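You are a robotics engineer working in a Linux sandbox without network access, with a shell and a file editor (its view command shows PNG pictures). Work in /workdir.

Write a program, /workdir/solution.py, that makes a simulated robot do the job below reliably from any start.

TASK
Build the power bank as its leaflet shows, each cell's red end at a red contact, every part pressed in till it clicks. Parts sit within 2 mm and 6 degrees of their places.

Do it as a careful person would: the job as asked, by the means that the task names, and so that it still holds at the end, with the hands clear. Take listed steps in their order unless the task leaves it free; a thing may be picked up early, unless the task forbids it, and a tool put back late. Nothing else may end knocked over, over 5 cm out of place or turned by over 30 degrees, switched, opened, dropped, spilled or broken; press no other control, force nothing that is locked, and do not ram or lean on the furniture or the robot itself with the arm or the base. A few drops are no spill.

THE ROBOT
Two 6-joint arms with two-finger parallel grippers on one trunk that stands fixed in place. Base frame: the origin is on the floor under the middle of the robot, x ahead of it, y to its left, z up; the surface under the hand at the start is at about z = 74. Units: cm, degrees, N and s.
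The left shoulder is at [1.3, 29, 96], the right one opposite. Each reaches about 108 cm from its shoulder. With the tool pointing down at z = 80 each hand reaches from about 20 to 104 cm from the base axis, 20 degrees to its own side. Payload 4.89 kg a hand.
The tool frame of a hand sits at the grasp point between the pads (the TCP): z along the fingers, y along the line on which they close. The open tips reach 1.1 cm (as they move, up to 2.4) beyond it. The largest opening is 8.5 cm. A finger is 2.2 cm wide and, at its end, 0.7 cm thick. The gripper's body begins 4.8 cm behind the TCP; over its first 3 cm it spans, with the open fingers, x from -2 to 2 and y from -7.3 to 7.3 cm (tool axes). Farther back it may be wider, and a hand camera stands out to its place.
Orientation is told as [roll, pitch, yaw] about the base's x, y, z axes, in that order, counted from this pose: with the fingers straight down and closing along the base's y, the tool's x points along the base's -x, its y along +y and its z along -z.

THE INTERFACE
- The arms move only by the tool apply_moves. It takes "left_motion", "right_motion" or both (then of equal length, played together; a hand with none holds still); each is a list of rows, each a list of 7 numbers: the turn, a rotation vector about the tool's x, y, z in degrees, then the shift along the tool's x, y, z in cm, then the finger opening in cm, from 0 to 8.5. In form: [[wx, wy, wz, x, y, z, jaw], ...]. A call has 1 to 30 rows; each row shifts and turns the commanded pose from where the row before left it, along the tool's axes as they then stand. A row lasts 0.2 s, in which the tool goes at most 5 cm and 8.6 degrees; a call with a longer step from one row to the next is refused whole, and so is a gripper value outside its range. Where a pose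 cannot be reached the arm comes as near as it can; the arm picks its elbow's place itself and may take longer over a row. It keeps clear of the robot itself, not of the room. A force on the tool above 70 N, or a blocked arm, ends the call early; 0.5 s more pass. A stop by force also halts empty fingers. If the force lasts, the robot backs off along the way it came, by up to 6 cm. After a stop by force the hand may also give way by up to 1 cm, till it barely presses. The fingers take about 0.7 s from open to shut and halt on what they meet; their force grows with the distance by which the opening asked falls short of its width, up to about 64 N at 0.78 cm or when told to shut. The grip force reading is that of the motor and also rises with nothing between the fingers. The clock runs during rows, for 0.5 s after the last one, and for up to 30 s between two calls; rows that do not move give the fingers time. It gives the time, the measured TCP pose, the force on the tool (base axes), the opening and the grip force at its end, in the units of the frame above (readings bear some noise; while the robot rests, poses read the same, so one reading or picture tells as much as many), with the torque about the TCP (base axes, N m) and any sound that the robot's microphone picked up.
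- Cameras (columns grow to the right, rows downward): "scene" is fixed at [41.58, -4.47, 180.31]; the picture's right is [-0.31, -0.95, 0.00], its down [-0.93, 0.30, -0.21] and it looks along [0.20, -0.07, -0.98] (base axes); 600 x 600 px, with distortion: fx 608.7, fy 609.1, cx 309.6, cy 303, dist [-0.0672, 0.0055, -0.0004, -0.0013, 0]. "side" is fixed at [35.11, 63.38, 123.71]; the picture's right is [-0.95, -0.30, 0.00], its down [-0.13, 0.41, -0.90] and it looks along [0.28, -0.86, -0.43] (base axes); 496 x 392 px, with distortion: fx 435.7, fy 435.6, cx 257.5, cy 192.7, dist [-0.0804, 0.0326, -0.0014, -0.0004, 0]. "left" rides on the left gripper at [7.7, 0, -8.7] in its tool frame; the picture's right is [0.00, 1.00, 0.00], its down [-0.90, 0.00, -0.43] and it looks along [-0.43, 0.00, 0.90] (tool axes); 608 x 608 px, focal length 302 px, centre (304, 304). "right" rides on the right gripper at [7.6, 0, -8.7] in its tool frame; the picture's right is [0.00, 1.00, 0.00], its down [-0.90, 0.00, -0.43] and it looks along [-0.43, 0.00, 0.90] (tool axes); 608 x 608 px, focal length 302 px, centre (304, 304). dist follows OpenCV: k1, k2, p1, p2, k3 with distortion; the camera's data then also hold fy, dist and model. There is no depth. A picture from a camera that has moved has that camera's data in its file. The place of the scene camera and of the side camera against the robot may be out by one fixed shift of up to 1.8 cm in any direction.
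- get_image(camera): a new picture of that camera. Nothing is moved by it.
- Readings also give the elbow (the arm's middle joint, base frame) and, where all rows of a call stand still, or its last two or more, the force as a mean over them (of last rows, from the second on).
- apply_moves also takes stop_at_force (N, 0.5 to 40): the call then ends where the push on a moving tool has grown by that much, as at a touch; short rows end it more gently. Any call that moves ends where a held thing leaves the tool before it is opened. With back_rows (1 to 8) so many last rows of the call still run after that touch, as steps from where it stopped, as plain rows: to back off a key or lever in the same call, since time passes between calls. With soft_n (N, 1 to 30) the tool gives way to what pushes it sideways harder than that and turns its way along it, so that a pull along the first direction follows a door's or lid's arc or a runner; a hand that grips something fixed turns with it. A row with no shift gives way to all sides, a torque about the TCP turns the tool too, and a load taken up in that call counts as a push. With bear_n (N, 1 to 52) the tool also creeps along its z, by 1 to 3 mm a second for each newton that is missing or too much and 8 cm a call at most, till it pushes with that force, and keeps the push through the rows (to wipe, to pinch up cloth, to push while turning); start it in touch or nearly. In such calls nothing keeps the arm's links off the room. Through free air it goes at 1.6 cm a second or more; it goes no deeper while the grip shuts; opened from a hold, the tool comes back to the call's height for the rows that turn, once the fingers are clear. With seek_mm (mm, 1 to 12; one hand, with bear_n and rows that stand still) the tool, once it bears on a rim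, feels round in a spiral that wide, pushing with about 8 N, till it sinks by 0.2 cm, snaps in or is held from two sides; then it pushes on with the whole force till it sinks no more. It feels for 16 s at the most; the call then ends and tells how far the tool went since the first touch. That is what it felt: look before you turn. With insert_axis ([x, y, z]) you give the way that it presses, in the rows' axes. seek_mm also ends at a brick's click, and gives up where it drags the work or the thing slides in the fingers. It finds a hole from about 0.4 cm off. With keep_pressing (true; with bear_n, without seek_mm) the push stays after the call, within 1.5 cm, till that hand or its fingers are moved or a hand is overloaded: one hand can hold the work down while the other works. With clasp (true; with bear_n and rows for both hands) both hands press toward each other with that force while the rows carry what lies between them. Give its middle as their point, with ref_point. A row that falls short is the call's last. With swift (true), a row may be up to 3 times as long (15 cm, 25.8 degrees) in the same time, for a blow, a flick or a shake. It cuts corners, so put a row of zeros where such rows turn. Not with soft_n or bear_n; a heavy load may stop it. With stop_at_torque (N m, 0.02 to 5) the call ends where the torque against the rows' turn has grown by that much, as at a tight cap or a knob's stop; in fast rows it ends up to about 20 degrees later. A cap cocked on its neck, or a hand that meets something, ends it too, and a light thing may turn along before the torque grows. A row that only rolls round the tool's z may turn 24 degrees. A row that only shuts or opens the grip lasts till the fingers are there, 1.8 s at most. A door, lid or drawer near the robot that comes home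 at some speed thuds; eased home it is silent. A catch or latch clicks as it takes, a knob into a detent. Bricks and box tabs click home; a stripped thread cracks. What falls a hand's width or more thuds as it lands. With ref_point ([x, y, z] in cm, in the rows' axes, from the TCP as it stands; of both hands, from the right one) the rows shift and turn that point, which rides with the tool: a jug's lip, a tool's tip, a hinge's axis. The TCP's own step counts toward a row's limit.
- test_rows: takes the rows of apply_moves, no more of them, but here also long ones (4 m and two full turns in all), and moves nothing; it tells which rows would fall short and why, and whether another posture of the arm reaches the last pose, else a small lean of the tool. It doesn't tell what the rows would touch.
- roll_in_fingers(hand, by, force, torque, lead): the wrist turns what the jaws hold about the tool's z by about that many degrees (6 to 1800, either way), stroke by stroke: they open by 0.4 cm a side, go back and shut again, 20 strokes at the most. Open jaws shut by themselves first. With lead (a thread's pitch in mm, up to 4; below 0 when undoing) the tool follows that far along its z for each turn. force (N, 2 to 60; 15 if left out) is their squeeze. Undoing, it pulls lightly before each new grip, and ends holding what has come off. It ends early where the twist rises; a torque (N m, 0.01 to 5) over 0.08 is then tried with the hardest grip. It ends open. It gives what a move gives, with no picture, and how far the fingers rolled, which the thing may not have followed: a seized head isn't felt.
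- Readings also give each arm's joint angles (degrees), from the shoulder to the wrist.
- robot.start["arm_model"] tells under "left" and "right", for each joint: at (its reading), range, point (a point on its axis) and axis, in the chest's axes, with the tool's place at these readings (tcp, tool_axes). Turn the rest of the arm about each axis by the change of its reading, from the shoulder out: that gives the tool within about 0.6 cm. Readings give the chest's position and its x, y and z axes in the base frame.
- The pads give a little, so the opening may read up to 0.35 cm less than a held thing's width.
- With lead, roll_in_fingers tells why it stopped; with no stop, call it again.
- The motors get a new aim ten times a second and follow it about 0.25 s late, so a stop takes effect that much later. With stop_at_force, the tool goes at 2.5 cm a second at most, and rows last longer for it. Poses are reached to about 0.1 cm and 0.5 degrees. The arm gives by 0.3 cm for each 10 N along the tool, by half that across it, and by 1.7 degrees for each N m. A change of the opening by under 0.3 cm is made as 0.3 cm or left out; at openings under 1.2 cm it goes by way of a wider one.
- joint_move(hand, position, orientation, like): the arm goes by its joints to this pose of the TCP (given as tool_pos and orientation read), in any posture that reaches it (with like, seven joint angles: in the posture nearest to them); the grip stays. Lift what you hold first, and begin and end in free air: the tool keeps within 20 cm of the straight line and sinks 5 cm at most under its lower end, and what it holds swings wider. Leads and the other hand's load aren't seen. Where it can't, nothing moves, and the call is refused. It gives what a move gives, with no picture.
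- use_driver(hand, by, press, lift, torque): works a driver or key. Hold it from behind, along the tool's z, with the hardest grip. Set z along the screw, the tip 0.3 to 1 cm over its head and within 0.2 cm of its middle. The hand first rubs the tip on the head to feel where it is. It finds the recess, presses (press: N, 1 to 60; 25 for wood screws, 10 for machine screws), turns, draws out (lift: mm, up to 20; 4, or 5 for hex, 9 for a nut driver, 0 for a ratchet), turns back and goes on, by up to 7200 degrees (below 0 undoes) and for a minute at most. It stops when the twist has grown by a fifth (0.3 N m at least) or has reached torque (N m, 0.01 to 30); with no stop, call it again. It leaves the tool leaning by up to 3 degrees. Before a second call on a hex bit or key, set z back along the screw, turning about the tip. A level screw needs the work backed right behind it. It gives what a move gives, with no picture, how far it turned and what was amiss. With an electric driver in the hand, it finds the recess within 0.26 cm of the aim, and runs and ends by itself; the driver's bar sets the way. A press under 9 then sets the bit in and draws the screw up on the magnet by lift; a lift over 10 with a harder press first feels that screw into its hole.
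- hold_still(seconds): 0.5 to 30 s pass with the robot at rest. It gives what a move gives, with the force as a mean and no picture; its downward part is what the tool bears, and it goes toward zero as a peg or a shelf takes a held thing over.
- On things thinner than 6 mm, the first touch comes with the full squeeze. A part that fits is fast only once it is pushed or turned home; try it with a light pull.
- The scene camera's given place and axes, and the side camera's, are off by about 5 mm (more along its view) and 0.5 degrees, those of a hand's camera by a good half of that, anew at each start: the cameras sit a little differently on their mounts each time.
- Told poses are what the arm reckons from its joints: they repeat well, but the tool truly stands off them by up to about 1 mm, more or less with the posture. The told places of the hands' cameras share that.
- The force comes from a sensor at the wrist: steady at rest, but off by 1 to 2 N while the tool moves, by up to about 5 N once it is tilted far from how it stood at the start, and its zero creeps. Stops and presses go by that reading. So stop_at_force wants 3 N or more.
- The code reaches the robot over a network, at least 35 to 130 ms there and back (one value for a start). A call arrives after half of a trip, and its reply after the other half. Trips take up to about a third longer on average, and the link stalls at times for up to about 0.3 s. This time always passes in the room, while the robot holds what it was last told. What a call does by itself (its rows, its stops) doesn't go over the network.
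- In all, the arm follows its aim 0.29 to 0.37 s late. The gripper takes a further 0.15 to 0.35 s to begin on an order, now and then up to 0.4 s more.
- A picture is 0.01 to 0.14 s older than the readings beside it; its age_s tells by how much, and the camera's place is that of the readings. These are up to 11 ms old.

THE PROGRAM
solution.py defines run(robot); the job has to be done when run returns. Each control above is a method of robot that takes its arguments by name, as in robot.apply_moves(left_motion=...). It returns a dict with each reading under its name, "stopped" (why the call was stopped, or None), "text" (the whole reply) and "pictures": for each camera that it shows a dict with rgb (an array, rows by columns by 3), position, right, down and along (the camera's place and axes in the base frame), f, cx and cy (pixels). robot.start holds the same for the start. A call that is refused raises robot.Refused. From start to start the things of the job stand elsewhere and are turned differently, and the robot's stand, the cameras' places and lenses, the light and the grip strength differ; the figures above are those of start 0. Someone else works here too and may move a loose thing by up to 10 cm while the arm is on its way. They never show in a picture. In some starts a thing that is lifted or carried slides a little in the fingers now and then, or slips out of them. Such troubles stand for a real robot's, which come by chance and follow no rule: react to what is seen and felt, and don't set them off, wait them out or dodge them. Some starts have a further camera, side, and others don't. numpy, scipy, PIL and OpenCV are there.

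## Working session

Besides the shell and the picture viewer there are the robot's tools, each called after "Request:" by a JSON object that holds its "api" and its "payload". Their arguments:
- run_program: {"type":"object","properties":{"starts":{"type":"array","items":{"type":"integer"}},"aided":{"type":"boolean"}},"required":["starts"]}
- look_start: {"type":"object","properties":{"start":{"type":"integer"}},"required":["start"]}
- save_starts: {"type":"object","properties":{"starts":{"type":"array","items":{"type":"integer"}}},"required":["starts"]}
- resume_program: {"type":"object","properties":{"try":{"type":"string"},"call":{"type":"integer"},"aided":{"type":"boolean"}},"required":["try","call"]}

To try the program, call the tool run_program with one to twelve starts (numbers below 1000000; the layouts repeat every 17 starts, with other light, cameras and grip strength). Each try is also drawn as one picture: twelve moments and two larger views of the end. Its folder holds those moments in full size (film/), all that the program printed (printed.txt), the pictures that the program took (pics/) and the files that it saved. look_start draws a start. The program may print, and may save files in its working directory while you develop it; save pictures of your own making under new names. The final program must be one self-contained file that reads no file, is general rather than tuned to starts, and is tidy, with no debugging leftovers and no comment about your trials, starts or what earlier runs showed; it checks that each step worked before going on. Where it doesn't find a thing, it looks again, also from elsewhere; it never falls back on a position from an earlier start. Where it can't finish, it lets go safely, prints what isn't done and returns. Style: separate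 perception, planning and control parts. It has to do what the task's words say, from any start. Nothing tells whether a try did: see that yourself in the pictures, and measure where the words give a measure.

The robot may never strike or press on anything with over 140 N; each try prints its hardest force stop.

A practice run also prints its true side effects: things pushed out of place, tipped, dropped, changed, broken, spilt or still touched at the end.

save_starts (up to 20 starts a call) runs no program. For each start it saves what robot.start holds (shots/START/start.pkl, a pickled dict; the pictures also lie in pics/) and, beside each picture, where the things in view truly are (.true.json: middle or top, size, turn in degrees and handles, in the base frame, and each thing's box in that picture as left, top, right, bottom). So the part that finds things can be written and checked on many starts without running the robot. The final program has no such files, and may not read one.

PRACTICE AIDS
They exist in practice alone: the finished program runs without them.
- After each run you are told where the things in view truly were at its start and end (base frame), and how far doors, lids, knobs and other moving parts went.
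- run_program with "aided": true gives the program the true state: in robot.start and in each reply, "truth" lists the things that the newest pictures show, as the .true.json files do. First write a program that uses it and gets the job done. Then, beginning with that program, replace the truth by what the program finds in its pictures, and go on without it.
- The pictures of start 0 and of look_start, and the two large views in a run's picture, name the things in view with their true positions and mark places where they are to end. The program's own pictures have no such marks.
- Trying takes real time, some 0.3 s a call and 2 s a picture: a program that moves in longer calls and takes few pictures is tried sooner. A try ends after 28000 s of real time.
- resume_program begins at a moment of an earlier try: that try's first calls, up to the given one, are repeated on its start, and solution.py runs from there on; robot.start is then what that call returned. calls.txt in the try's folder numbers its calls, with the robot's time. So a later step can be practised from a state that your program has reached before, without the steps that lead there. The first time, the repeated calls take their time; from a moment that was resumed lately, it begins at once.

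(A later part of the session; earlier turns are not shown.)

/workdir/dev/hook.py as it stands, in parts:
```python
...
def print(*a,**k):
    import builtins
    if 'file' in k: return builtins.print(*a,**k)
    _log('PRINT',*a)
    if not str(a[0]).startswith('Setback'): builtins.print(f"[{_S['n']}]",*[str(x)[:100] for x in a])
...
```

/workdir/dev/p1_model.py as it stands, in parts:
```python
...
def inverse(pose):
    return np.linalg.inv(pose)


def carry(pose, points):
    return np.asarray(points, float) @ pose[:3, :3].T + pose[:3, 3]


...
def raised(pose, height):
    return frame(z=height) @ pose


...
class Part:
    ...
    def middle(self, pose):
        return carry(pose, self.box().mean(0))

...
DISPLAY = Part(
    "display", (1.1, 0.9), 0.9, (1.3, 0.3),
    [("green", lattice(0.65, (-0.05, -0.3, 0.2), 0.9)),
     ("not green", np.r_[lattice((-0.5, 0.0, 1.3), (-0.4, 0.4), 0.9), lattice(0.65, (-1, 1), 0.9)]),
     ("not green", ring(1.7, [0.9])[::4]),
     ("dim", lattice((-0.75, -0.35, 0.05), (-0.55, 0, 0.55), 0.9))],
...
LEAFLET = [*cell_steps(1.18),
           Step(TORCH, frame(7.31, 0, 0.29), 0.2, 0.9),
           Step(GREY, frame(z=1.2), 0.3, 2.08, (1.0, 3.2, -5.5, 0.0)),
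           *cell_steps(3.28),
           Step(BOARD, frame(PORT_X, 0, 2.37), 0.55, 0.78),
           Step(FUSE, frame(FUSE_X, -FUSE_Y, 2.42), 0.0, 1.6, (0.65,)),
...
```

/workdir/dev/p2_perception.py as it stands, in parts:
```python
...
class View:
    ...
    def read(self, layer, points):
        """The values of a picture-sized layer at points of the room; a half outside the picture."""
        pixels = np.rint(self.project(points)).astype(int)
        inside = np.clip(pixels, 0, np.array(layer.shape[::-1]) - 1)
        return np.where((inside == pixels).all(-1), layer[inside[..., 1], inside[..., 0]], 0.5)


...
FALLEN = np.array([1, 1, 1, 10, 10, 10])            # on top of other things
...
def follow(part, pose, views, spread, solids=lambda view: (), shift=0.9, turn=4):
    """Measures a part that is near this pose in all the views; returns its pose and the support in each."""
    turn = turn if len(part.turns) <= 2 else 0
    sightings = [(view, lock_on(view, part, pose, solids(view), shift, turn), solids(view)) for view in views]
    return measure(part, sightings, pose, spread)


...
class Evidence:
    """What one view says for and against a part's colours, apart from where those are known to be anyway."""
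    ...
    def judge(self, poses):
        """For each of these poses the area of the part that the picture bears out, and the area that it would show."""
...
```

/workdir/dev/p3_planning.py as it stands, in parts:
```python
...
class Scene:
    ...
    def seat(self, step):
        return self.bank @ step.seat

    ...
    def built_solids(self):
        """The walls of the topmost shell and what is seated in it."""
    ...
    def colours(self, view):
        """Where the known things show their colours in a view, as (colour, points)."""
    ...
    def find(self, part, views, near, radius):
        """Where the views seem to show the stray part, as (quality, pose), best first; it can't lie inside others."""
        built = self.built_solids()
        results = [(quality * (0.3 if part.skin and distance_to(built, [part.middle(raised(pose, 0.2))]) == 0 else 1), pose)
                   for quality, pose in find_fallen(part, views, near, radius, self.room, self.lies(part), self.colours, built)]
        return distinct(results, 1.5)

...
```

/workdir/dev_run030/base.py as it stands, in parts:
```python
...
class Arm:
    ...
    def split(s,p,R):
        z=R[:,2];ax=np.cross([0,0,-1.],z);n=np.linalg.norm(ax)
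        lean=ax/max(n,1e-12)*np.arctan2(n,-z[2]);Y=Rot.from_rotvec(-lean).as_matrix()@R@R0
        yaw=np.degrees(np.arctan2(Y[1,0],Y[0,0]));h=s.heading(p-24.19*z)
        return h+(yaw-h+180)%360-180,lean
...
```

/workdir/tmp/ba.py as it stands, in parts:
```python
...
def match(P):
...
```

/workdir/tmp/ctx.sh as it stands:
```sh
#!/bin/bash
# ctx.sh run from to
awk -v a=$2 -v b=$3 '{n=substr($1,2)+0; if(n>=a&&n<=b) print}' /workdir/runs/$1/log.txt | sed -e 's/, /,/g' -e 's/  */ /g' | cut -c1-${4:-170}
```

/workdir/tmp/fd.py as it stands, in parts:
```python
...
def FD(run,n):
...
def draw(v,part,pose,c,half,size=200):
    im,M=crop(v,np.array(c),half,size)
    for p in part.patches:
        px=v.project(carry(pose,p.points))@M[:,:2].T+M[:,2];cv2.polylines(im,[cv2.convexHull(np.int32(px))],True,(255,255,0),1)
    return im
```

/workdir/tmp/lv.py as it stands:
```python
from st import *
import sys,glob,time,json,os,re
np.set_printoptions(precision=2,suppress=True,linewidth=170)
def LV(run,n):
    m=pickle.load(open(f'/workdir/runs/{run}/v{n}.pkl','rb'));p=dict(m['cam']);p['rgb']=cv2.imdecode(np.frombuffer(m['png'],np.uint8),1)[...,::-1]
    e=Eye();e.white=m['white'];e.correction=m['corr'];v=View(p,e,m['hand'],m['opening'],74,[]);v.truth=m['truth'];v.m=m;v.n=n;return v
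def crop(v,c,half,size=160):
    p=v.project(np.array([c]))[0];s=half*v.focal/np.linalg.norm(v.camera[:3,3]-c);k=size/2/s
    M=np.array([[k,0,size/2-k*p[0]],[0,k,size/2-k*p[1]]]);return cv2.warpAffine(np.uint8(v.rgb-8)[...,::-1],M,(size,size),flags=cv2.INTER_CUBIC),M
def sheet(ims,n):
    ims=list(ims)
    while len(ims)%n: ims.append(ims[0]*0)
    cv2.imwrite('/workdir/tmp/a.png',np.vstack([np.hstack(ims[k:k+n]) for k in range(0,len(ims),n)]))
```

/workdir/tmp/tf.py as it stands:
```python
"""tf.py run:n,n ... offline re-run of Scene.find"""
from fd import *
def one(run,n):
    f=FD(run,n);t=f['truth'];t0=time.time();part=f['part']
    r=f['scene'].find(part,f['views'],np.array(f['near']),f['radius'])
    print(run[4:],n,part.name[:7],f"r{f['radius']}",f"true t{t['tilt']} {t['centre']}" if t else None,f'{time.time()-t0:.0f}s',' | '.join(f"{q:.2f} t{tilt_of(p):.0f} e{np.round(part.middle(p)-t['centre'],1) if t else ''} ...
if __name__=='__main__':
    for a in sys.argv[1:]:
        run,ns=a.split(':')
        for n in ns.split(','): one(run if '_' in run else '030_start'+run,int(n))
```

```bash
cd /workdir && bash tmp/ctx.sh 031_start36 76 144 190
```

```text
[76] fit white bottom shell [62,64,66,68,70,72,74,76] (40.94,-1.99,73.96) y-89.3 p0.1 r-0.2 [0.86 0.9 0.87 0.85 0.86 0.86 0.88 0.86] err [-0.06 0.01 0.01] -0.3 tilt 0 
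[76] cal [-0.414 -0.132 -0.667 -0.129 -0.305 -0.371]
[76] ===== 0 cell t=119.0
[77] l 19 [55.41,3.11,80.45] [0.0,0.1,-45.4] tip 4.16 F [-0.4,-0.4,0.1] w 2.97 0.1 
[78] sight cell 78 0.81 (50.30,7.47,74.92) y-45.
[79] l 4 [50.32,7.45,79.84] [0.0,0.0,-45.4] tip 3.55 F [-0.2,-0.3,-0.1] w 2.97 0.0 
[80] fit cell [78,80] (50.29,7.47,74.92) y-45.3 p-0.5 r0.1 [0.81 0.79] err [-0.01 0.07 0.02] -0.3 tilt 0 
[80] SEIZE cell (50.29,7.47,76.99) y-45.3 p-0.0 r0.0 w1.84 grazes False doubt 0.4
[81] l 3 [50.32,7.41,77.03] [0.0,0.0,-45.4] tip 0.74 F [-0.3,-0.2,0.3] w 2.97 0.0 
[82] l 3 [50.31,7.41,77.03] [0.0,0.0,-45.4] tip 0.68 F [-0.6,-0.3,0.4] w 1.85 26.2 
[83] l 3 [50.28,7.45,78.53] [0.0,0.0,-45.4] tip 2.18 F [0.1,0.1,-0.2] w 1.85 26.6 
[84] l 9 [47.5,-4.93,79.94] [0.0,0.1,-88.9] tip 3.59 F [0.1,0.4,0.0] w 1.85 26.2 
[85] fit cell [85] (47.50,-4.87,77.84) y-88.9 p-0.1 r0.0 [0.64] err [0. 0.13 0.04] 0.1 tilt 0 inhand (-0.06,0.00,-2.10) y0.0 p-0.2 r0.0
[85] fit white bottom shell [85] (40.96,-2.01,73.98) y-89.3 p0.0 r0.0 [0.86] err [-0.04 -0.01 0.03] -0.3 tilt 0 
[85] fit white bottom shell [85] (40.96,-2.01,73.98) y-89.3 p0.0 r0.0 [0.86] err [-0.04 -0.01 0.03] -0.3 tilt 0 
[86] l 4 [39.9,-3.5,79.92] [0.0,0.1,-89.4] tip 3.57 F [0.1,-0.1,-0.1] w 1.85 26.1 
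[87] l 2 [39.85,-3.39,78.82] [0.0,0.1,-89.4] tip 2.47 F [-0.5,-0.5,0.1] w 1.85 27.0 
[88] l 3 [39.94,-3.4,78.83] [0.0,0.1,-89.4] tip 2.48 F [-0.1,-0.6,0.3] w 1.85 26.8 
[89] l 3 [39.85,-3.38,78.81] [0.0,0.1,-89.4] tip 2.46 F [0.3,-0.5,0.1] w 1.85 27.2 
[90] l 3 [39.84,-3.48,78.78] [0.0,0.1,-89.4] tip 2.43 F [-0.3,-0.1,0.1] w 1.85 26.3 
[91] l 3 [39.92,-3.4,78.83] [0.1,0.6,-89.4] tip 2.48 F [-0.2,0.0,-0.3] w 1.85 26.7 
[92] l 3 [39.83,-3.49,78.83] [0.1,0.6,-89.4] tip 2.48 F [-0.1,-0.1,-0.3] w 1.85 26.1 
[93] l 3 [39.9,-3.49,78.79] [0.1,0.6,-89.4] tip 2.44 F [-0.3,-0.2,-0.3] w 1.85 26.8 
[94] l 3 [39.94,-3.39,78.74] [0.0,0.1,-89.4] tip 2.39 F [-0.3,-0.2,0.0] w 1.85 26.4 
[95] l 3 [39.78,-3.48,78.84] [0.0,0.1,-89.4] tip 2.49 F [-0.3,-0.6,-0.1] w 1.85 26.3 
[96] l 1 [39.88,-3.49,78.59] [0.0,0.1,-89.4] tip 2.24 F [-0.1,-0.6,0.1] w 1.85 26.5 
[97] l 1 [39.82,-3.48,78.36] [0.0,0.1,-89.4] tip 2.01 F [0.4,-0.1,0.1] w 1.85 26.5 
[98] l 3 [39.82,-3.48,78.36] [0.0,0.1,-89.4] tip 2.03 F [0.4,0.1,0.4] w 2.31 0.2 
[99] l 4 [39.9,-3.36,80.9] [0.0,0.1,-89.4] tip 4.57 F [0.0,-0.7,-0.4] w 2.31 0.0 
[101] l 3 [34.5,-5.07,81.35] [0.0,0.1,-89.3] tip 5.02 F [0.0,-0.5,-0.4] w 2.31 0.0 
[102] fit cell [100,102] (39.80,-3.34,75.91) y-89.8 p-5.0 r0.4 [0.77 0.74] err [0. 0.06 0.01] 0.2 tilt 5 
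[102] fit white bottom shell [100,102] (40.95,-2.01,73.95) y-89.4 p0.0 r-0.2 [0.86 0.88] err [-0.05 -0.01 -0. ] -0.4 tilt 0 
[103] l 3 [39.88,-3.41,80.89] [-0.1,0.1,-89.4] tip 4.56 F [-0.9,-0.3,-0.1] w 0.0 47.0 
[104] l 3 [39.86,-3.42,80.9] [0.0,0.1,-89.4] tip 4.57 F [-0.9,-0.5,0.1] w 0.0 46.7 
[105] l 2 [39.85,-3.41,79.27] [0.0,0.0,-89.4] tip 2.94 F [0.1,-0.6,1.5] w 0.0 47.4 
[106] l 1 [39.92,-3.38,79.22] [0.0,0.0,-89.4] tip 2.89 F [-0.2,1.7,9.3] w 0.0 51.6 
[107] l 1 [39.89,-3.35,79.15] [0.1,-0.1,-89.4] tip 2.82 F [-0.1,2.5,13.7] w 0.0 52.0 
[108] l 1 [39.88,-3.34,79.12] [0.2,-0.2,-89.4] tip 2.79 F [-0.6,5.8,20.7] w 0.0 52.0 
[109] l 1 [39.88,-3.35,79.1] [0.2,-0.3,-89.4] tip 2.77 F [-1.8,8.0,28.0] w 0.0 51.5 
[110] l 3 [39.89,-3.33,80.88] [0.0,0.1,-89.3] tip 4.55 F [0.1,-0.4,0.0] w 0.0 47.4 
[111] l 3 [39.89,-3.34,80.88] [0.0,0.1,-89.3] tip 4.55 F [0.3,-0.4,0.0] w 2.29 0.1 
[113] l 3 [34.52,-5.06,81.36] [0.0,0.1,-89.3] tip 5.03 F [0.0,-0.2,0.3] w 2.29 0.0 
[114] fit cell [112,114] (39.86,-3.42,75.68) y-90.6 p-7.4 r0.4 [0.72 0.82] err [-0.04 -0.02 -0.02] 0.4 tilt 8 
[114] fit white bottom shell [112,114] (40.95,-2.04,73.94) y-89.3 p0.0 r-0.2 [0.85 0.89] err [-0.05 0.06 -0.01] -0.3 tilt 0 
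[114] PRINT Setback: the cell does not lie ready in its seat
[115] r 2 [74.01,-38.0,109.95] [0.0,0.1,-0.1] tip 34.18 F [-0.1,0.5,0.2] w 6.2 0.2 
[116] r 3 [74.01,-37.98,112.47] [0.0,0.1,-0.1] tip 36.70 F [0.2,0.5,-1.0] w 6.2 0.0 
[117] r 2 [73.99,-37.97,110.0] [0.0,0.1,-0.1] tip 34.23 F [0.2,0.3,0.4] w 6.2 0.0 
[118] l 2 [34.49,-5.06,81.36] [0.0,0.1,-89.3] tip 5.03 F [0.0,0.0,0.2] w 2.29 0.0 
[119] l 3 [34.5,-5.04,83.82] [0.0,0.1,-89.3] tip 7.49 F [-0.3,-0.6,-1.0] w 2.29 0.0 
[120] l 13 [30.83,-3.49,91.08] [-0.2,-0.1,0.0] tip 16.06 F [-0.2,-0.4,-0.5] w 8.51 0.1 
[122] l 7 [49.16,9.93,91.03] [-0.2,0.0,-0.1] tip 16.01 F [-0.1,-0.4,-0.3] w 8.51 0.0 
[124] l 7 [49.2,-16.76,91.02] [0.2,0.0,0.0] tip 16.00 F [0.0,-0.2,-0.1] w 8.51 0.1 
[125] fit white bottom shell [121,123,125] (40.94,-2.02,73.96) y-89.3 p-0.1 r-0.1 [0.74 0.75 0.76] err [-0.06 0.08 0.01] -0.3 tilt 0 
[125] fit white bottom shell [121,123,125] (40.94,-2.02,73.96) y-89.3 p-0.1 r-0.1 [0.74 0.75 0.76] err [-0.06 0.08 0.01] -0.3 tilt 0 
[125] FIND cell [121,123,125] 4s 0.74 [39.8 -3.4 75.7] t9 err [-0.06 0.02 0.01] 0.6 tilt 8
[126] l 6 [34.05,-3.4,82.76] [0.1,-0.1,0.0] tip 7.74 F [0.2,-1.1,0.7] w 8.51 0.1 
[128] l 6 [48.94,7.49,82.78] [0.1,0.0,0.0] tip 7.76 F [-0.1,-0.5,0.1] w 8.51 0.1 
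[130] l 6 [48.93,-14.18,82.71] [0.2,0.0,0.0] tip 7.69 F [0.0,-0.3,-0.1] w 8.51 0.0 
[131] FIND cell [127,129,131] 2s 0.69 [39.9 -3.4 75.7] t8 err [-0.04 0.01 0.02] 0.5 tilt 8
[132] l 15 [39.85,-2.61,80.76] [0.0,-8.1,-90.5] tip 4.47 F [-0.4,-0.6,0.9] w 2.99 0.2 
[132] SEIZE cell (39.86,-3.09,77.76) y-90.5 p-8.3 r0.0 w1.84 grazes True doubt 0.4
[133] l 3 [39.87,-3.04,78.22] [-0.1,-8.1,-90.5] tip 1.93 F [0.0,-0.3,0.2] w 2.99 0.1 
[134] l 1 [39.9,-3.05,78.07] [-0.1,-8.1,-90.5] tip 1.78 F [0.1,-0.8,0.9] w 2.99 0.1 
[135] l 1 [39.89,-3.04,77.96] [-0.1,-8.1,-90.5] tip 1.67 F [-0.2,-0.8,1.2] w 2.99 0.0 
[136] l 1 [39.89,-3.04,77.73] [-0.1,-8.1,-90.5] tip 1.44 F [-0.2,-0.6,0.9] w 2.99 0.1 
[137] l 1 [39.88,-3.13,77.6] [-0.1,-8.1,-90.5] tip 1.31 F [-0.4,-0.5,0.8] w 2.99 0.1 
[138] l 3 [39.87,-3.13,77.74] [0.0,-8.1,-90.5] tip 1.39 F [-1.1,-0.6,2.7] w 1.85 28.4 
[139] l 4 [39.85,-3.1,79.23] [0.0,-8.1,-90.5] tip 2.88 F [0.3,-0.7,-1.1] w 1.85 27.7 
[140] fit white bottom shell [140] (41.14,-1.85,74.06) y-89.6 p0.0 r0.0 [0.45] err [ 0.14 0.15 -1.39] -0.6 tilt 0 
[140] fit white bottom shell [140] (41.16,-2.88,74.05) y-89.5 p0.0 r0.0 [0.43] err [ 0.16 -0.88 -1.4 ] -0.5 tilt 0 
[141] l 4 [39.83,-3.09,77.78] [0.0,-8.1,-90.5] tip 1.43 F [-0.1,-0.4,-0.2] w 1.85 27.8 
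[142] l 3 [39.83,-3.09,77.79] [0.0,-8.1,-90.5] tip 1.49 F [0.0,-0.6,0.5] w 2.88 0.0 
[142] PRINT Setback: the bank comes up with the cell
[143] r 2 [74.01,-37.97,109.98] [0.0,0.1,-0.1] tip 34.21 F [0.1,0.1,0.4] w 6.2 0.1 
[144] r 3 [73.98,-37.99,112.49] [0.0,0.1,-0.1] tip 36.72 F [0.1,0.2,-0.5] w 6.2 0.0 
```

```bash
cd /workdir; cat > tmp/cells.py <<'E'
import re,glob,numpy as np,sys
R=[]
for d in sorted(glob.glob('/workdir/runs/*')):
    if int(d[14:17])<int(sys.argv[1]): continue
    try: L=open(d+'/log.txt').read().split('\n')
    except: continue
    k=None
    for i,l in enumerate(L):
        if '=====' in l: k=l.split()[2];first=True
        m=re.match(r'\[(\d+)\] +fit cell \[(\d+), (\d+)\] \((.*?),(.*?),(.*?)\) y(\S+) p(\S+) r\S+ \[.*?\] err \[(.*?)\] \S+ tilt (\d+)',l)
        if m and 'shell' in L[i+1] and 'fit' in L[i+1] and first:
            b=re.search(r'\((.*?),(.*?),(.*?)\) y(\S+)',L[i+1]);bx,by,bz,byaw=map(float,b.groups());x,y,z=map(float,m.groups()[3:6]);a=np.radians(byaw)
            u=(x-bx)*np.cos(a)+(y-by)*np.sin(a);v=-(x-bx)*np.sin(a)+(y-by)*np.cos(a);k_=int(k)
            u-=1.35 if u>-2 else -5.76;v-=1.11*np.sign(v);h=z-bz-(1.18 if k_<4 else 2.08)
            out='?';F=0;n=0
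            for l2 in L[i+2:i+30]:
                if 'snap' in l2: out='click';break
                if 'PRINT' in l2 or 'fit cell' in l2: out='NO';break
            R.append((d[14:],m[1],k_,u,v,h,float(m[8]),int(m[10]),out));first=False
import collections
print(len(R),collections.Counter(r[-1] for r in R))
A=np.array([r[3:7] for r in R]);ok=np.array([r[-1]=='click' for r in R])
for lo,hi in ((-20,-6),(-6,-4.5),(-4.5,-3),(-3,-1.5),(-1.5,0),(0,1.5),(1.5,3),(3,4.5),(4.5,6),(6,20)):
    s=(A[:,3]>lo)&(A[:,3]<=hi)
    if s.any(): print(lo,hi,s.sum(),'ok',ok[s].sum(),'u %.2f..%.2f'%(A[s,0].min(),A[s,0].max()),'h %.2f..%.2f'%(A[s,2].min(),A[s,2].max()))
for r in R:
    if r[-1]!='click' or abs(r[6])>4.4: print(r[0],r[1],r[2],'u%.2f v%.2f h%.2f p%.1f t%d'%r[3:8],r[8])
E
python3 tmp/cells.py 20
```

```text
169 Counter({'click': 158, 'NO': 11})
-20 -6 5 ok 0 u 0.00..0.07 h 0.70..0.75
-6 -4.5 2 ok 0 u -0.03..0.02 h 0.73..0.78
-4.5 -3 5 ok 5 u -0.03..0.09 h 0.65..0.75
-3 -1.5 6 ok 6 u -0.04..0.05 h 0.66..0.74
-1.5 0 79 ok 79 u -0.05..0.05 h 0.62..0.79
0 1.5 62 ok 62 u -0.08..0.06 h 0.66..0.82
1.5 3 3 ok 3 u 0.02..0.05 h 0.61..0.70
3 4.5 4 ok 3 u -0.02..0.07 h 0.67..0.76
6 20 3 ok 0 u -0.06..0.01 h 0.65..0.76
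024_start0 83 0 u0.01 v-0.01 h0.71 p-8.9 t10 NO
024_start0 206 3 u0.04 v0.00 h0.75 p-9.9 t11 NO
024_start14 83 0 u0.07 v0.01 h0.70 p-9.1 t9 NO
024_start14 208 3 u0.07 v-0.02 h0.67 p4.0 t122 NO
024_start3 83 0 u0.00 v0.02 h0.75 p-7.9 t9 NO
024_start3 274 3 u0.01 v0.02 h0.65 p6.8 t1 NO
024_start8 83 0 u-0.02 v-0.03 h0.73 p6.8 t7 NO
024_start8 209 3 u0.03 v0.00 h0.70 p-9.8 t12 NO
030_start31 415 7 u-0.06 v0.00 h0.76 p8.0 t15 NO
031_start33 403 8 u0.02 v0.01 h0.73 p-5.0 t0 NO
031_start36 102 0 u-0.03 v-0.05 h0.78 p-5.0 t5 NO
```

```bash
cd /workdir; bash tmp/ctx.sh 031_start33 1199 1222 170 | grep -v "^\[[0-9]*\] [lr] [23] .*w [68]\." ; echo; bash tmp/ctx.sh 031_start34 570 590 170
```

```text
[1200] r 6 [63.93,-22.92,83.59] [0.2,-0.2,-0.4] tip 8.57 F [0.2,-0.1,-0.2] w 8.51 0.1 
[1201] FIND power button [1197,1199,1201] 3s 0.62 [ 55. -12. 74.6] t90 err [-0.03 0.05 0.01] -14.0 tilt 90
[1202] r 16 [54.95,-12.96,79.42] [0.0,0.0,89.1] tip 3.11 F [0.4,-0.3,-0.1] w 2.62 0.0 
[1202] SEIZE power button (54.95,-12.93,76.39) y89.0 p-0.0 r0.0 w1.20 grazes True doubt 1.2
[1203] r 3 [54.93,-12.97,76.85] [0.0,0.0,89.0] tip 0.54 F [0.5,-0.5,-0.1] w 2.62 0.1 
[1204] r 1 [54.93,-12.96,76.66] [0.0,0.0,89.0] tip 0.35 F [0.1,-0.1,0.4] w 2.62 0.0 
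[1205] r 1 [54.94,-12.97,76.57] [0.0,0.0,89.0] tip 0.26 F [0.4,-0.2,0.7] w 2.62 0.1 
[1206] r 1 [54.95,-12.98,76.38] [0.0,0.0,89.0] tip 0.07 F [-0.2,-0.1,1.0] w 2.62 0.1 
[1207] r 1 [54.96,-12.98,76.38] [0.0,0.0,89.1] tip 0.07 F [-0.3,0.0,3.1] w 2.62 0.3 
[1208] r 3 [54.95,-12.97,76.43] [0.0,0.0,89.1] tip 0.09 F [-1.0,-0.4,5.6] w 1.15 20.2 
[1209] r 4 [54.93,-12.96,77.91] [0.0,0.0,89.1] tip 1.57 F [0.5,0.5,-0.1] w 1.15 20.5 
[1209] ASIDE lean 65
[1210] r 30 [55.95,-12.88,79.59] [0.4,65.1,-44.6] tip 3.25 F [-5.2,-1.9,0.9] w 1.15 19.7 
[1211] r 2 [55.91,-12.88,77.12] [0.4,65.1,-44.6] tip 0.78 F [-5.1,-1.1,0.7] w 1.15 19.7 
[1212] r 1 [55.9,-12.86,76.94] [0.4,65.0,-44.6] tip 0.60 F [-4.8,-1.3,0.4] w 1.15 20.0 
[1213] r 1 [55.89,-12.88,76.73] [0.3,65.1,-44.7] tip 0.39 F [-4.6,-2.4,0.1] w 1.15 19.1 
[1214] r 1 [55.92,-12.87,76.6] [0.4,65.0,-44.6] tip 0.26 F [-4.2,-2.2,-0.1] w 1.15 20.0 
[1215] r 1 [55.92,-12.88,76.39] [0.4,65.0,-44.6] tip 0.05 F [-5.1,-2.3,0.3] w 1.15 20.1 
[1216] r 1 [55.92,-12.85,76.21] [0.4,65.0,-44.6] tip -0.13 F [-5.2,-2.5,0.7] w 1.15 19.6 
[1217] r 1 [55.93,-12.85,76.2] [0.3,65.2,-44.7] tip -0.14 F [-6.0,-2.4,7.0] w 1.15 20.4 
[1218] r 3 [55.93,-12.86,76.21] [0.4,65.1,-44.6] tip -0.13 F [-5.3,-2.7,0.4] w 2.18 0.1 
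[1219] r 5 [57.92,-14.91,79.25] [0.4,65.1,-44.7] tip 2.91 F [-4.4,-1.7,0.7] w 2.18 0.0 
[1220] r 11 [48.84,-5.72,90.99] [0.0,0.1,-44.5] tip 15.97 F [0.6,-0.8,0.3] w 8.51 0.1 
[1222] r 7 [71.26,-9.24,90.99] [0.0,0.2,-44.5] tip 15.97 F [0.2,-0.5,-0.6] w 8.51 0.1 

[570] FIND control board [566,568,570] 3s 0.39 [52.6 -9.6 74.7] t174 err [ 0.01 -0.02 0.32] -0.5 tilt 174 | 0.19 [51.2 -8.7 74.8] t171 err [-1.44 0.94 0.36] -176.7 tilt 1
[571] r 8 [52.59,-9.57,79.42] [0.1,-0.2,-45.3] tip 3.25 F [-0.3,0.4,1.0] w 4.15 0.1 
[571] SEIZE control board (52.62,-9.62,76.39) y-45.0 p-0.0 r0.0 w2.70 grazes True doubt 1.2
[572] r 3 [52.66,-9.58,76.87] [0.1,-0.2,-44.8] tip 0.70 F [-0.2,0.5,0.5] w 4.15 0.1 
[573] r 1 [52.66,-9.57,76.66] [0.1,-0.2,-44.8] tip 0.49 F [0.1,0.5,0.9] w 4.15 0.1 
[574] r 1 [52.66,-9.58,76.55] [0.1,-0.2,-44.8] tip 0.38 F [-0.1,0.5,0.7] w 4.15 0.0 
[575] r 1 [52.65,-9.58,76.35] [0.1,-0.2,-44.8] tip 0.18 F [-0.4,0.1,0.5] w 4.15 0.1 
[576] r 1 [52.67,-9.57,76.26] [0.1,-0.2,-44.8] tip 0.09 F [-0.3,-0.1,0.8] w 4.15 0.0 
[577] r 3 [52.65,-9.6,76.37] [0.0,-0.1,-44.8] tip 0.06 F [-0.6,-0.1,3.0] w 2.67 18.1 
[578] r 4 [52.63,-9.59,77.87] [0.0,-0.1,-44.8] tip 1.56 F [0.2,0.1,-0.4] w 2.67 18.0 
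[578] ASIDE lean 65
[579] r 12 [53.68,-10.66,77.65] [-0.1,32.5,-45.0] tip 1.34 F [0.7,1.5,0.2] w 2.67 18.5 
[580] r 1 [53.68,-10.66,77.47] [-0.1,32.5,-45.0] tip 1.16 F [1.2,1.7,-0.2] w 2.67 18.4 
[581] r 1 [53.67,-10.66,77.27] [-0.1,32.5,-45.0] tip 0.96 F [0.9,1.7,-0.2] w 2.67 17.7 
[582] r 1 [53.66,-10.68,77.04] [-0.2,32.5,-45.0] tip 0.73 F [1.0,1.6,-0.1] w 2.67 18.0 
[583] r 1 [53.71,-10.68,77.03] [0.0,32.5,-44.9] tip 0.72 F [-0.6,1.4,5.4] w 2.67 18.2 
[584] r 3 [53.71,-10.68,77.03] [-0.1,32.5,-45.0] tip 0.80 F [0.9,1.4,0.1] w 3.72 0.0 
[585] r 5 [54.83,-11.85,81.36] [-0.1,32.5,-45.0] tip 5.13 F [0.8,1.6,-0.3] w 3.72 0.1 
[586] r 7 [47.02,-3.98,91.0] [-0.1,0.0,-45.1] tip 15.98 F [0.0,-0.3,0.2] w 8.53 0.1 
[588] r 7 [69.38,-7.58,90.97] [-0.1,0.1,-45.0] tip 15.95 F [-0.7,0.6,0.3] w 8.53 0.1 
[590] r 7 [50.4,-26.34,90.94] [0.0,0.1,-45.1] tip 15.92 F [0.1,0.8,0.3] w 8.53 0.1 
```

```bash
cd /workdir/tmp && cat > t1.py <<'E'
from fd import *
ims=[]
def last(run,n): return max(k for k in (int(re.search(r'find(\d+)',x)[1]) for x in glob.glob(f'/workdir/runs/{run}/find*.pkl')) if k<=n)
for run,n,h in (('031_start35',533,2.8),('031_start35',560,2.8),('031_start35',602,2.8),('031_start35',645,2.8),('031_start34',575,3),('031_start33',755,3)):
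    f=FD(run,last(run,n));t=f['truth'];q,p=f['res'][0];b=inverse(f['scene'].bank);part=f['part']
    print(n,'est in bank',np.round(carry(b,part.middle(p)),2),'true',np.round(carry(b,t['centre']),2),'axes',np.round((b@p)[:3,:3].T,2).tolist())
    for v in f['views']:
        ims.append(draw(v,part,p,t['centre'],h,200))
sheet(ims,6)
E
python3 t1.py
```

```text
533 est in bank [5.29 0.26 3.64] true [5.23 0.22 3.63] axes [[-0.54, 0.01, -0.84], [-0.84, 0.03, 0.54], [0.03, 1.0, -0.01]]
560 est in bank [ 5.31 -0.52  3.59] true [ 5.31 -0.48  3.6 ] axes [[-0.52, -0.01, -0.85], [-0.85, 0.0, 0.52], [-0.01, 1.0, -0.01]]
602 est in bank [ 5.6  -1.17  3.34] true [ 5.61 -1.09  3.34] axes [[-0.16, 0.2, -0.97], [-0.98, 0.04, 0.17], [0.07, 0.98, 0.19]]
645 est in bank [ 6.3  -1.    3.33] true [ 6.32 -0.99  3.34] axes [[-0.0, -0.04, 1.0], [0.96, -0.29, -0.01], [0.29, 0.96, 0.04]]
575 est in bank [-0.09 11.81  0.71] true [-0.12 11.8   0.39] axes [[0.69, -0.72, -0.08], [-0.72, -0.69, 0.06], [-0.1, 0.01, -1.0]]
755 est in bank [ 6.73 -0.12  3.69] true [ 7.46 -0.6   3.66] axes [[-0.82, 0.48, -0.3], [-0.39, -0.87, -0.31], [-0.41, -0.13, 0.9]]
```

View /workdir/tmp/a.png

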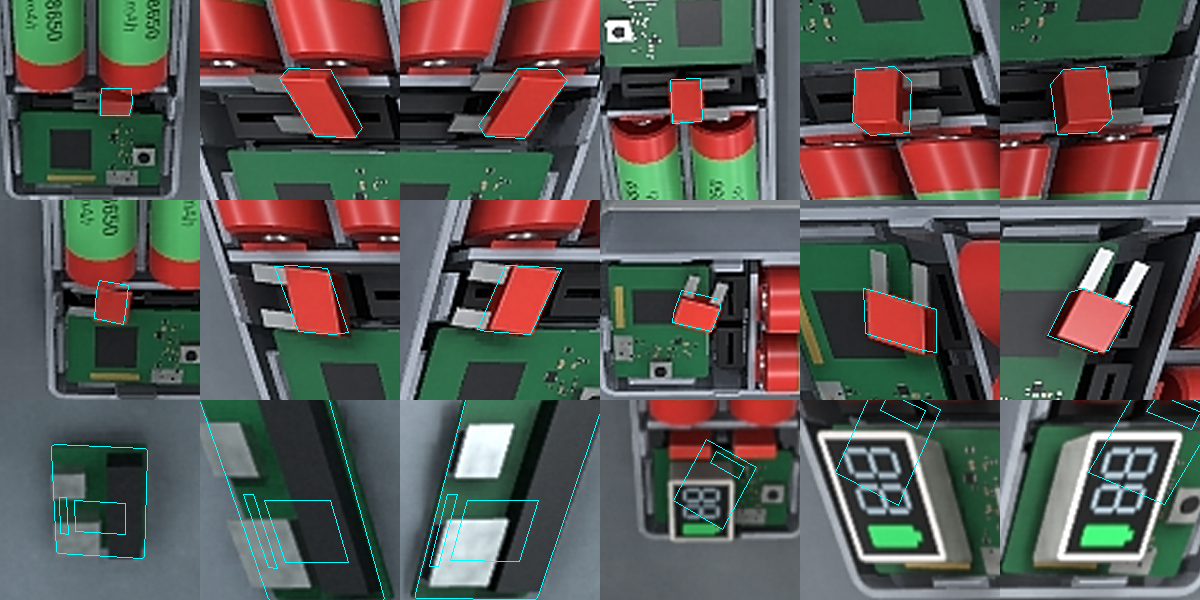

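```bash
cd /workdir; for r in "534 546" "578 591" "620 628"; do bash tmp/ctx.sh 031_start35 $r 150 | grep -v "fit white\|fit grey"| grep -v "w 6.2\|w 8.5"; echo; done
```

```text
[534] r 29 [45.16,-15.49,82.59] [0.1,-30.2,87.9] tip 6.30 F [-1.4,0.8,1.4] w 3.0 0.0 
[534] SEIZE fuse (45.22,-14.01,79.93) y88.0 p-30.0 r0.0 w1.61 grazes True doubt 1.2
[535] r 3 [45.24,-14.25,80.35] [0.1,-30.2,87.9] tip 4.06 F [-1.1,1.0,1.5] w 3.0 0.1 
[536] r 1 [45.23,-14.16,80.26] [0.1,-30.2,87.9] tip 3.97 F [-1.5,0.4,1.5] w 3.0 0.0 
[537] r 1 [45.22,-14.04,80.13] [0.0,-30.2,87.9] tip 3.84 F [-1.3,-0.3,2.1] w 3.0 0.1 
[538] r 1 [45.22,-14.06,80.04] [0.0,-30.1,87.9] tip 3.75 F [-1.9,-1.9,5.4] w 3.0 0.1 
[539] r 3 [45.25,-14.12,80.15] [-0.1,-30.1,87.9] tip 3.82 F [-2.2,-1.5,7.1] w 0.43 0.4 
[540] r 3 [45.29,-14.1,80.1] [-0.2,-30.1,87.9] tip 3.77 F [-0.5,-1.4,6.6] w 0.0 35.9 
[540] PRINT Setback: the fingers did not close on the fuse
[541] l 2 [74.05,38.04,110.03] [0.1,0.1,-0.2] tip 33.74 F [-0.1,0.6,0.0] w 3.0 0.0 
[542] l 3 [74.04,38.06,112.48] [0.1,0.1,-0.2] tip 36.19 F [0.2,0.7,-0.1] w 3.0 0.0 
[543] l 2 [74.04,38.06,110.04] [0.1,0.2,0.2] tip 33.75 F [0.3,0.8,0.6] w 3.0 0.0 
[544] r 2 [45.28,-14.09,80.09] [-0.2,-30.1,87.9] tip 3.76 F [-0.9,-0.1,6.9] w 0.0 36.0 
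[545] r 5 [45.24,-15.3,82.49] [-0.1,-30.1,87.9] tip 6.16 F [-0.8,1.1,1.0] w 0.0 37.1 stopped in row 3 (right hand): the held thing left the tool; the 
[545] PRINT Setback: the right arm stopped: stopped in row 3 (right hand): the held thing left the tool; the commanded pose is now the measured one
[546] r 6 [44.04,-22.43,91.01] [-0.3,0.1,87.7] tip 15.98 F [0.6,1.0,0.6] w 8.47 0.1 

[578] r 5 [44.76,-14.16,82.81] [-0.3,0.1,-89.0] tip 6.52 F [0.4,0.5,0.9] w 3.0 0.0 
[578] SEIZE fuse (44.77,-14.15,79.84) y-89.0 p-0.0 r0.0 w1.61 grazes True doubt 1.2
[579] r 3 [44.75,-14.17,80.27] [-0.3,0.1,-89.0] tip 3.98 F [0.1,0.9,0.8] w 3.0 0.0 
[580] r 1 [44.77,-14.15,80.18] [-0.2,0.1,-89.0] tip 3.89 F [0.0,0.7,0.5] w 3.0 0.0 
[581] r 1 [44.79,-14.17,79.96] [-0.2,0.1,-89.0] tip 3.67 F [0.4,0.7,0.5] w 3.0 0.1 
[582] r 1 [44.78,-14.19,79.89] [-0.3,0.1,-89.0] tip 3.60 F [-0.1,0.4,1.0] w 3.0 0.1 
[583] r 1 [44.75,-14.18,79.84] [-0.4,0.1,-89.0] tip 3.55 F [-1.4,0.5,4.3] w 3.0 1.5 
[584] r 3 [44.76,-14.18,79.88] [0.0,0.2,-89.0] tip 3.55 F [-1.4,-0.1,5.9] w 0.43 0.6 
[585] r 3 [44.76,-14.17,79.86] [0.0,0.2,-88.9] tip 3.53 F [-0.7,0.4,6.5] w 0.0 36.1 
[585] PRINT Setback: the fingers did not close on the fuse
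[586] l 2 [74.02,38.05,109.99] [0.1,0.1,0.3] tip 33.70 F [-0.2,0.6,0.2] w 3.0 0.1 
[587] l 3 [73.98,38.06,112.49] [0.1,0.1,0.3] tip 36.20 F [-0.4,0.4,-0.2] w 3.0 0.1 
[588] l 2 [73.98,38.05,110.02] [0.1,0.2,0.3] tip 33.73 F [-0.1,0.6,0.7] w 3.0 0.1 
[589] r 2 [44.78,-14.17,79.86] [0.1,0.2,-88.9] tip 3.53 F [-0.2,0.7,6.4] w 0.0 36.2 
[590] r 5 [44.77,-14.14,82.61] [0.1,0.2,-89.0] tip 6.28 F [-0.1,0.3,0.3] w 0.0 36.9 stopped in row 3 (right hand): the held thing left the tool; the c
[590] PRINT Setback: the right arm stopped: stopped in row 3 (right hand): the held thing left the tool; the commanded pose is now the measured one

[620] r 6 [44.29,-13.56,82.7] [0.1,-9.8,-96.0] tip 6.41 F [0.6,0.4,0.1] w 3.0 0.0 
[620] SEIZE fuse (44.22,-14.13,79.68) y-96.0 p-10.0 r0.0 w1.61 grazes True doubt 1.2
[621] r 3 [44.27,-14.01,80.12] [0.1,-9.8,-96.0] tip 3.83 F [0.3,0.0,-0.5] w 3.0 0.1 
[622] r 1 [44.26,-14.01,80.01] [0.1,-9.8,-95.9] tip 3.72 F [0.6,-0.1,-0.1] w 3.0 0.2 
[623] r 1 [44.26,-14.08,79.83] [0.1,-9.8,-95.9] tip 3.54 F [0.6,0.1,-0.2] w 3.0 0.0 
[624] r 1 [44.27,-14.08,79.75] [0.1,-9.8,-95.9] tip 3.46 F [0.8,0.1,-0.1] w 3.0 0.1 
[625] r 1 [44.25,-14.09,79.59] [0.1,-9.8,-95.9] tip 3.30 F [-0.2,-0.4,2.1] w 3.0 0.4 
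[626] r 1 [44.26,-14.11,79.58] [0.2,-9.6,-95.9] tip 3.29 F [0.0,2.3,2.4] w 3.0 1.1 
[627] r 3 [44.42,-14.03,79.95] [0.1,-9.7,-96.1] tip 3.62 F [0.8,-0.2,0.0] w 0.0 7.1 stopped in row 1 (right hand): the held thing left the tool; the c
[627] PRINT Setback: the right arm stopped: stopped in row 1 (right hand): the held thing left the tool; the commanded pose is now the measured one
[628] l 2 [74.02,38.03,110.0] [0.1,0.1,0.3] tip 33.71 F [-0.3,0.9,0.0] w 3.0 0.0 
```

```bash
cd /workdir/tmp && cat > t1.py <<'E'
from tf import *
f,r=one('031_start33',755);sc=f['scene'];views=f['views'];part=DISPLAY
true=raised(sc.seat(LEAFLET[13]),0.08)
clues=[Evidence(v,part,sc.colours(v),sc.built_solids()) for v in views]
for name,p in (('true',true),('est',r[0][1])):
    print(name,[np.round(np.ravel(c.judge(p[None])),2) for c in clues])
print(follow(part,true,views,FALLEN)[1])
ims=[]
for v,e in zip(views,clues):
    im,M=crop(v,part.middle(true),2.5,200);ims+=[im,cv2.warpAffine(np.uint8(127+127*e.layers[1:].transpose(1,2,0)),M,(200,200))]
sheet(ims,6)
E
python3 t1.py
```

```text
start33 755 display r2 true t0 [44.5, -19.0, 77.7] 4s 0.21 t25 e[0.5 0.7 0. ]
true [array([-0.73,  3.01], dtype=float32), array([0.09, 3.36], dtype=float32), array([0.72, 3.35], dtype=float32)]
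est [array([1.16, 2.92], dtype=float32), array([0.4 , 3.27], dtype=float32), array([0.73, 3.33], dtype=float32)]
[0.9081488249603566, 0.9289577410698219, 0.9220265136308703]
```

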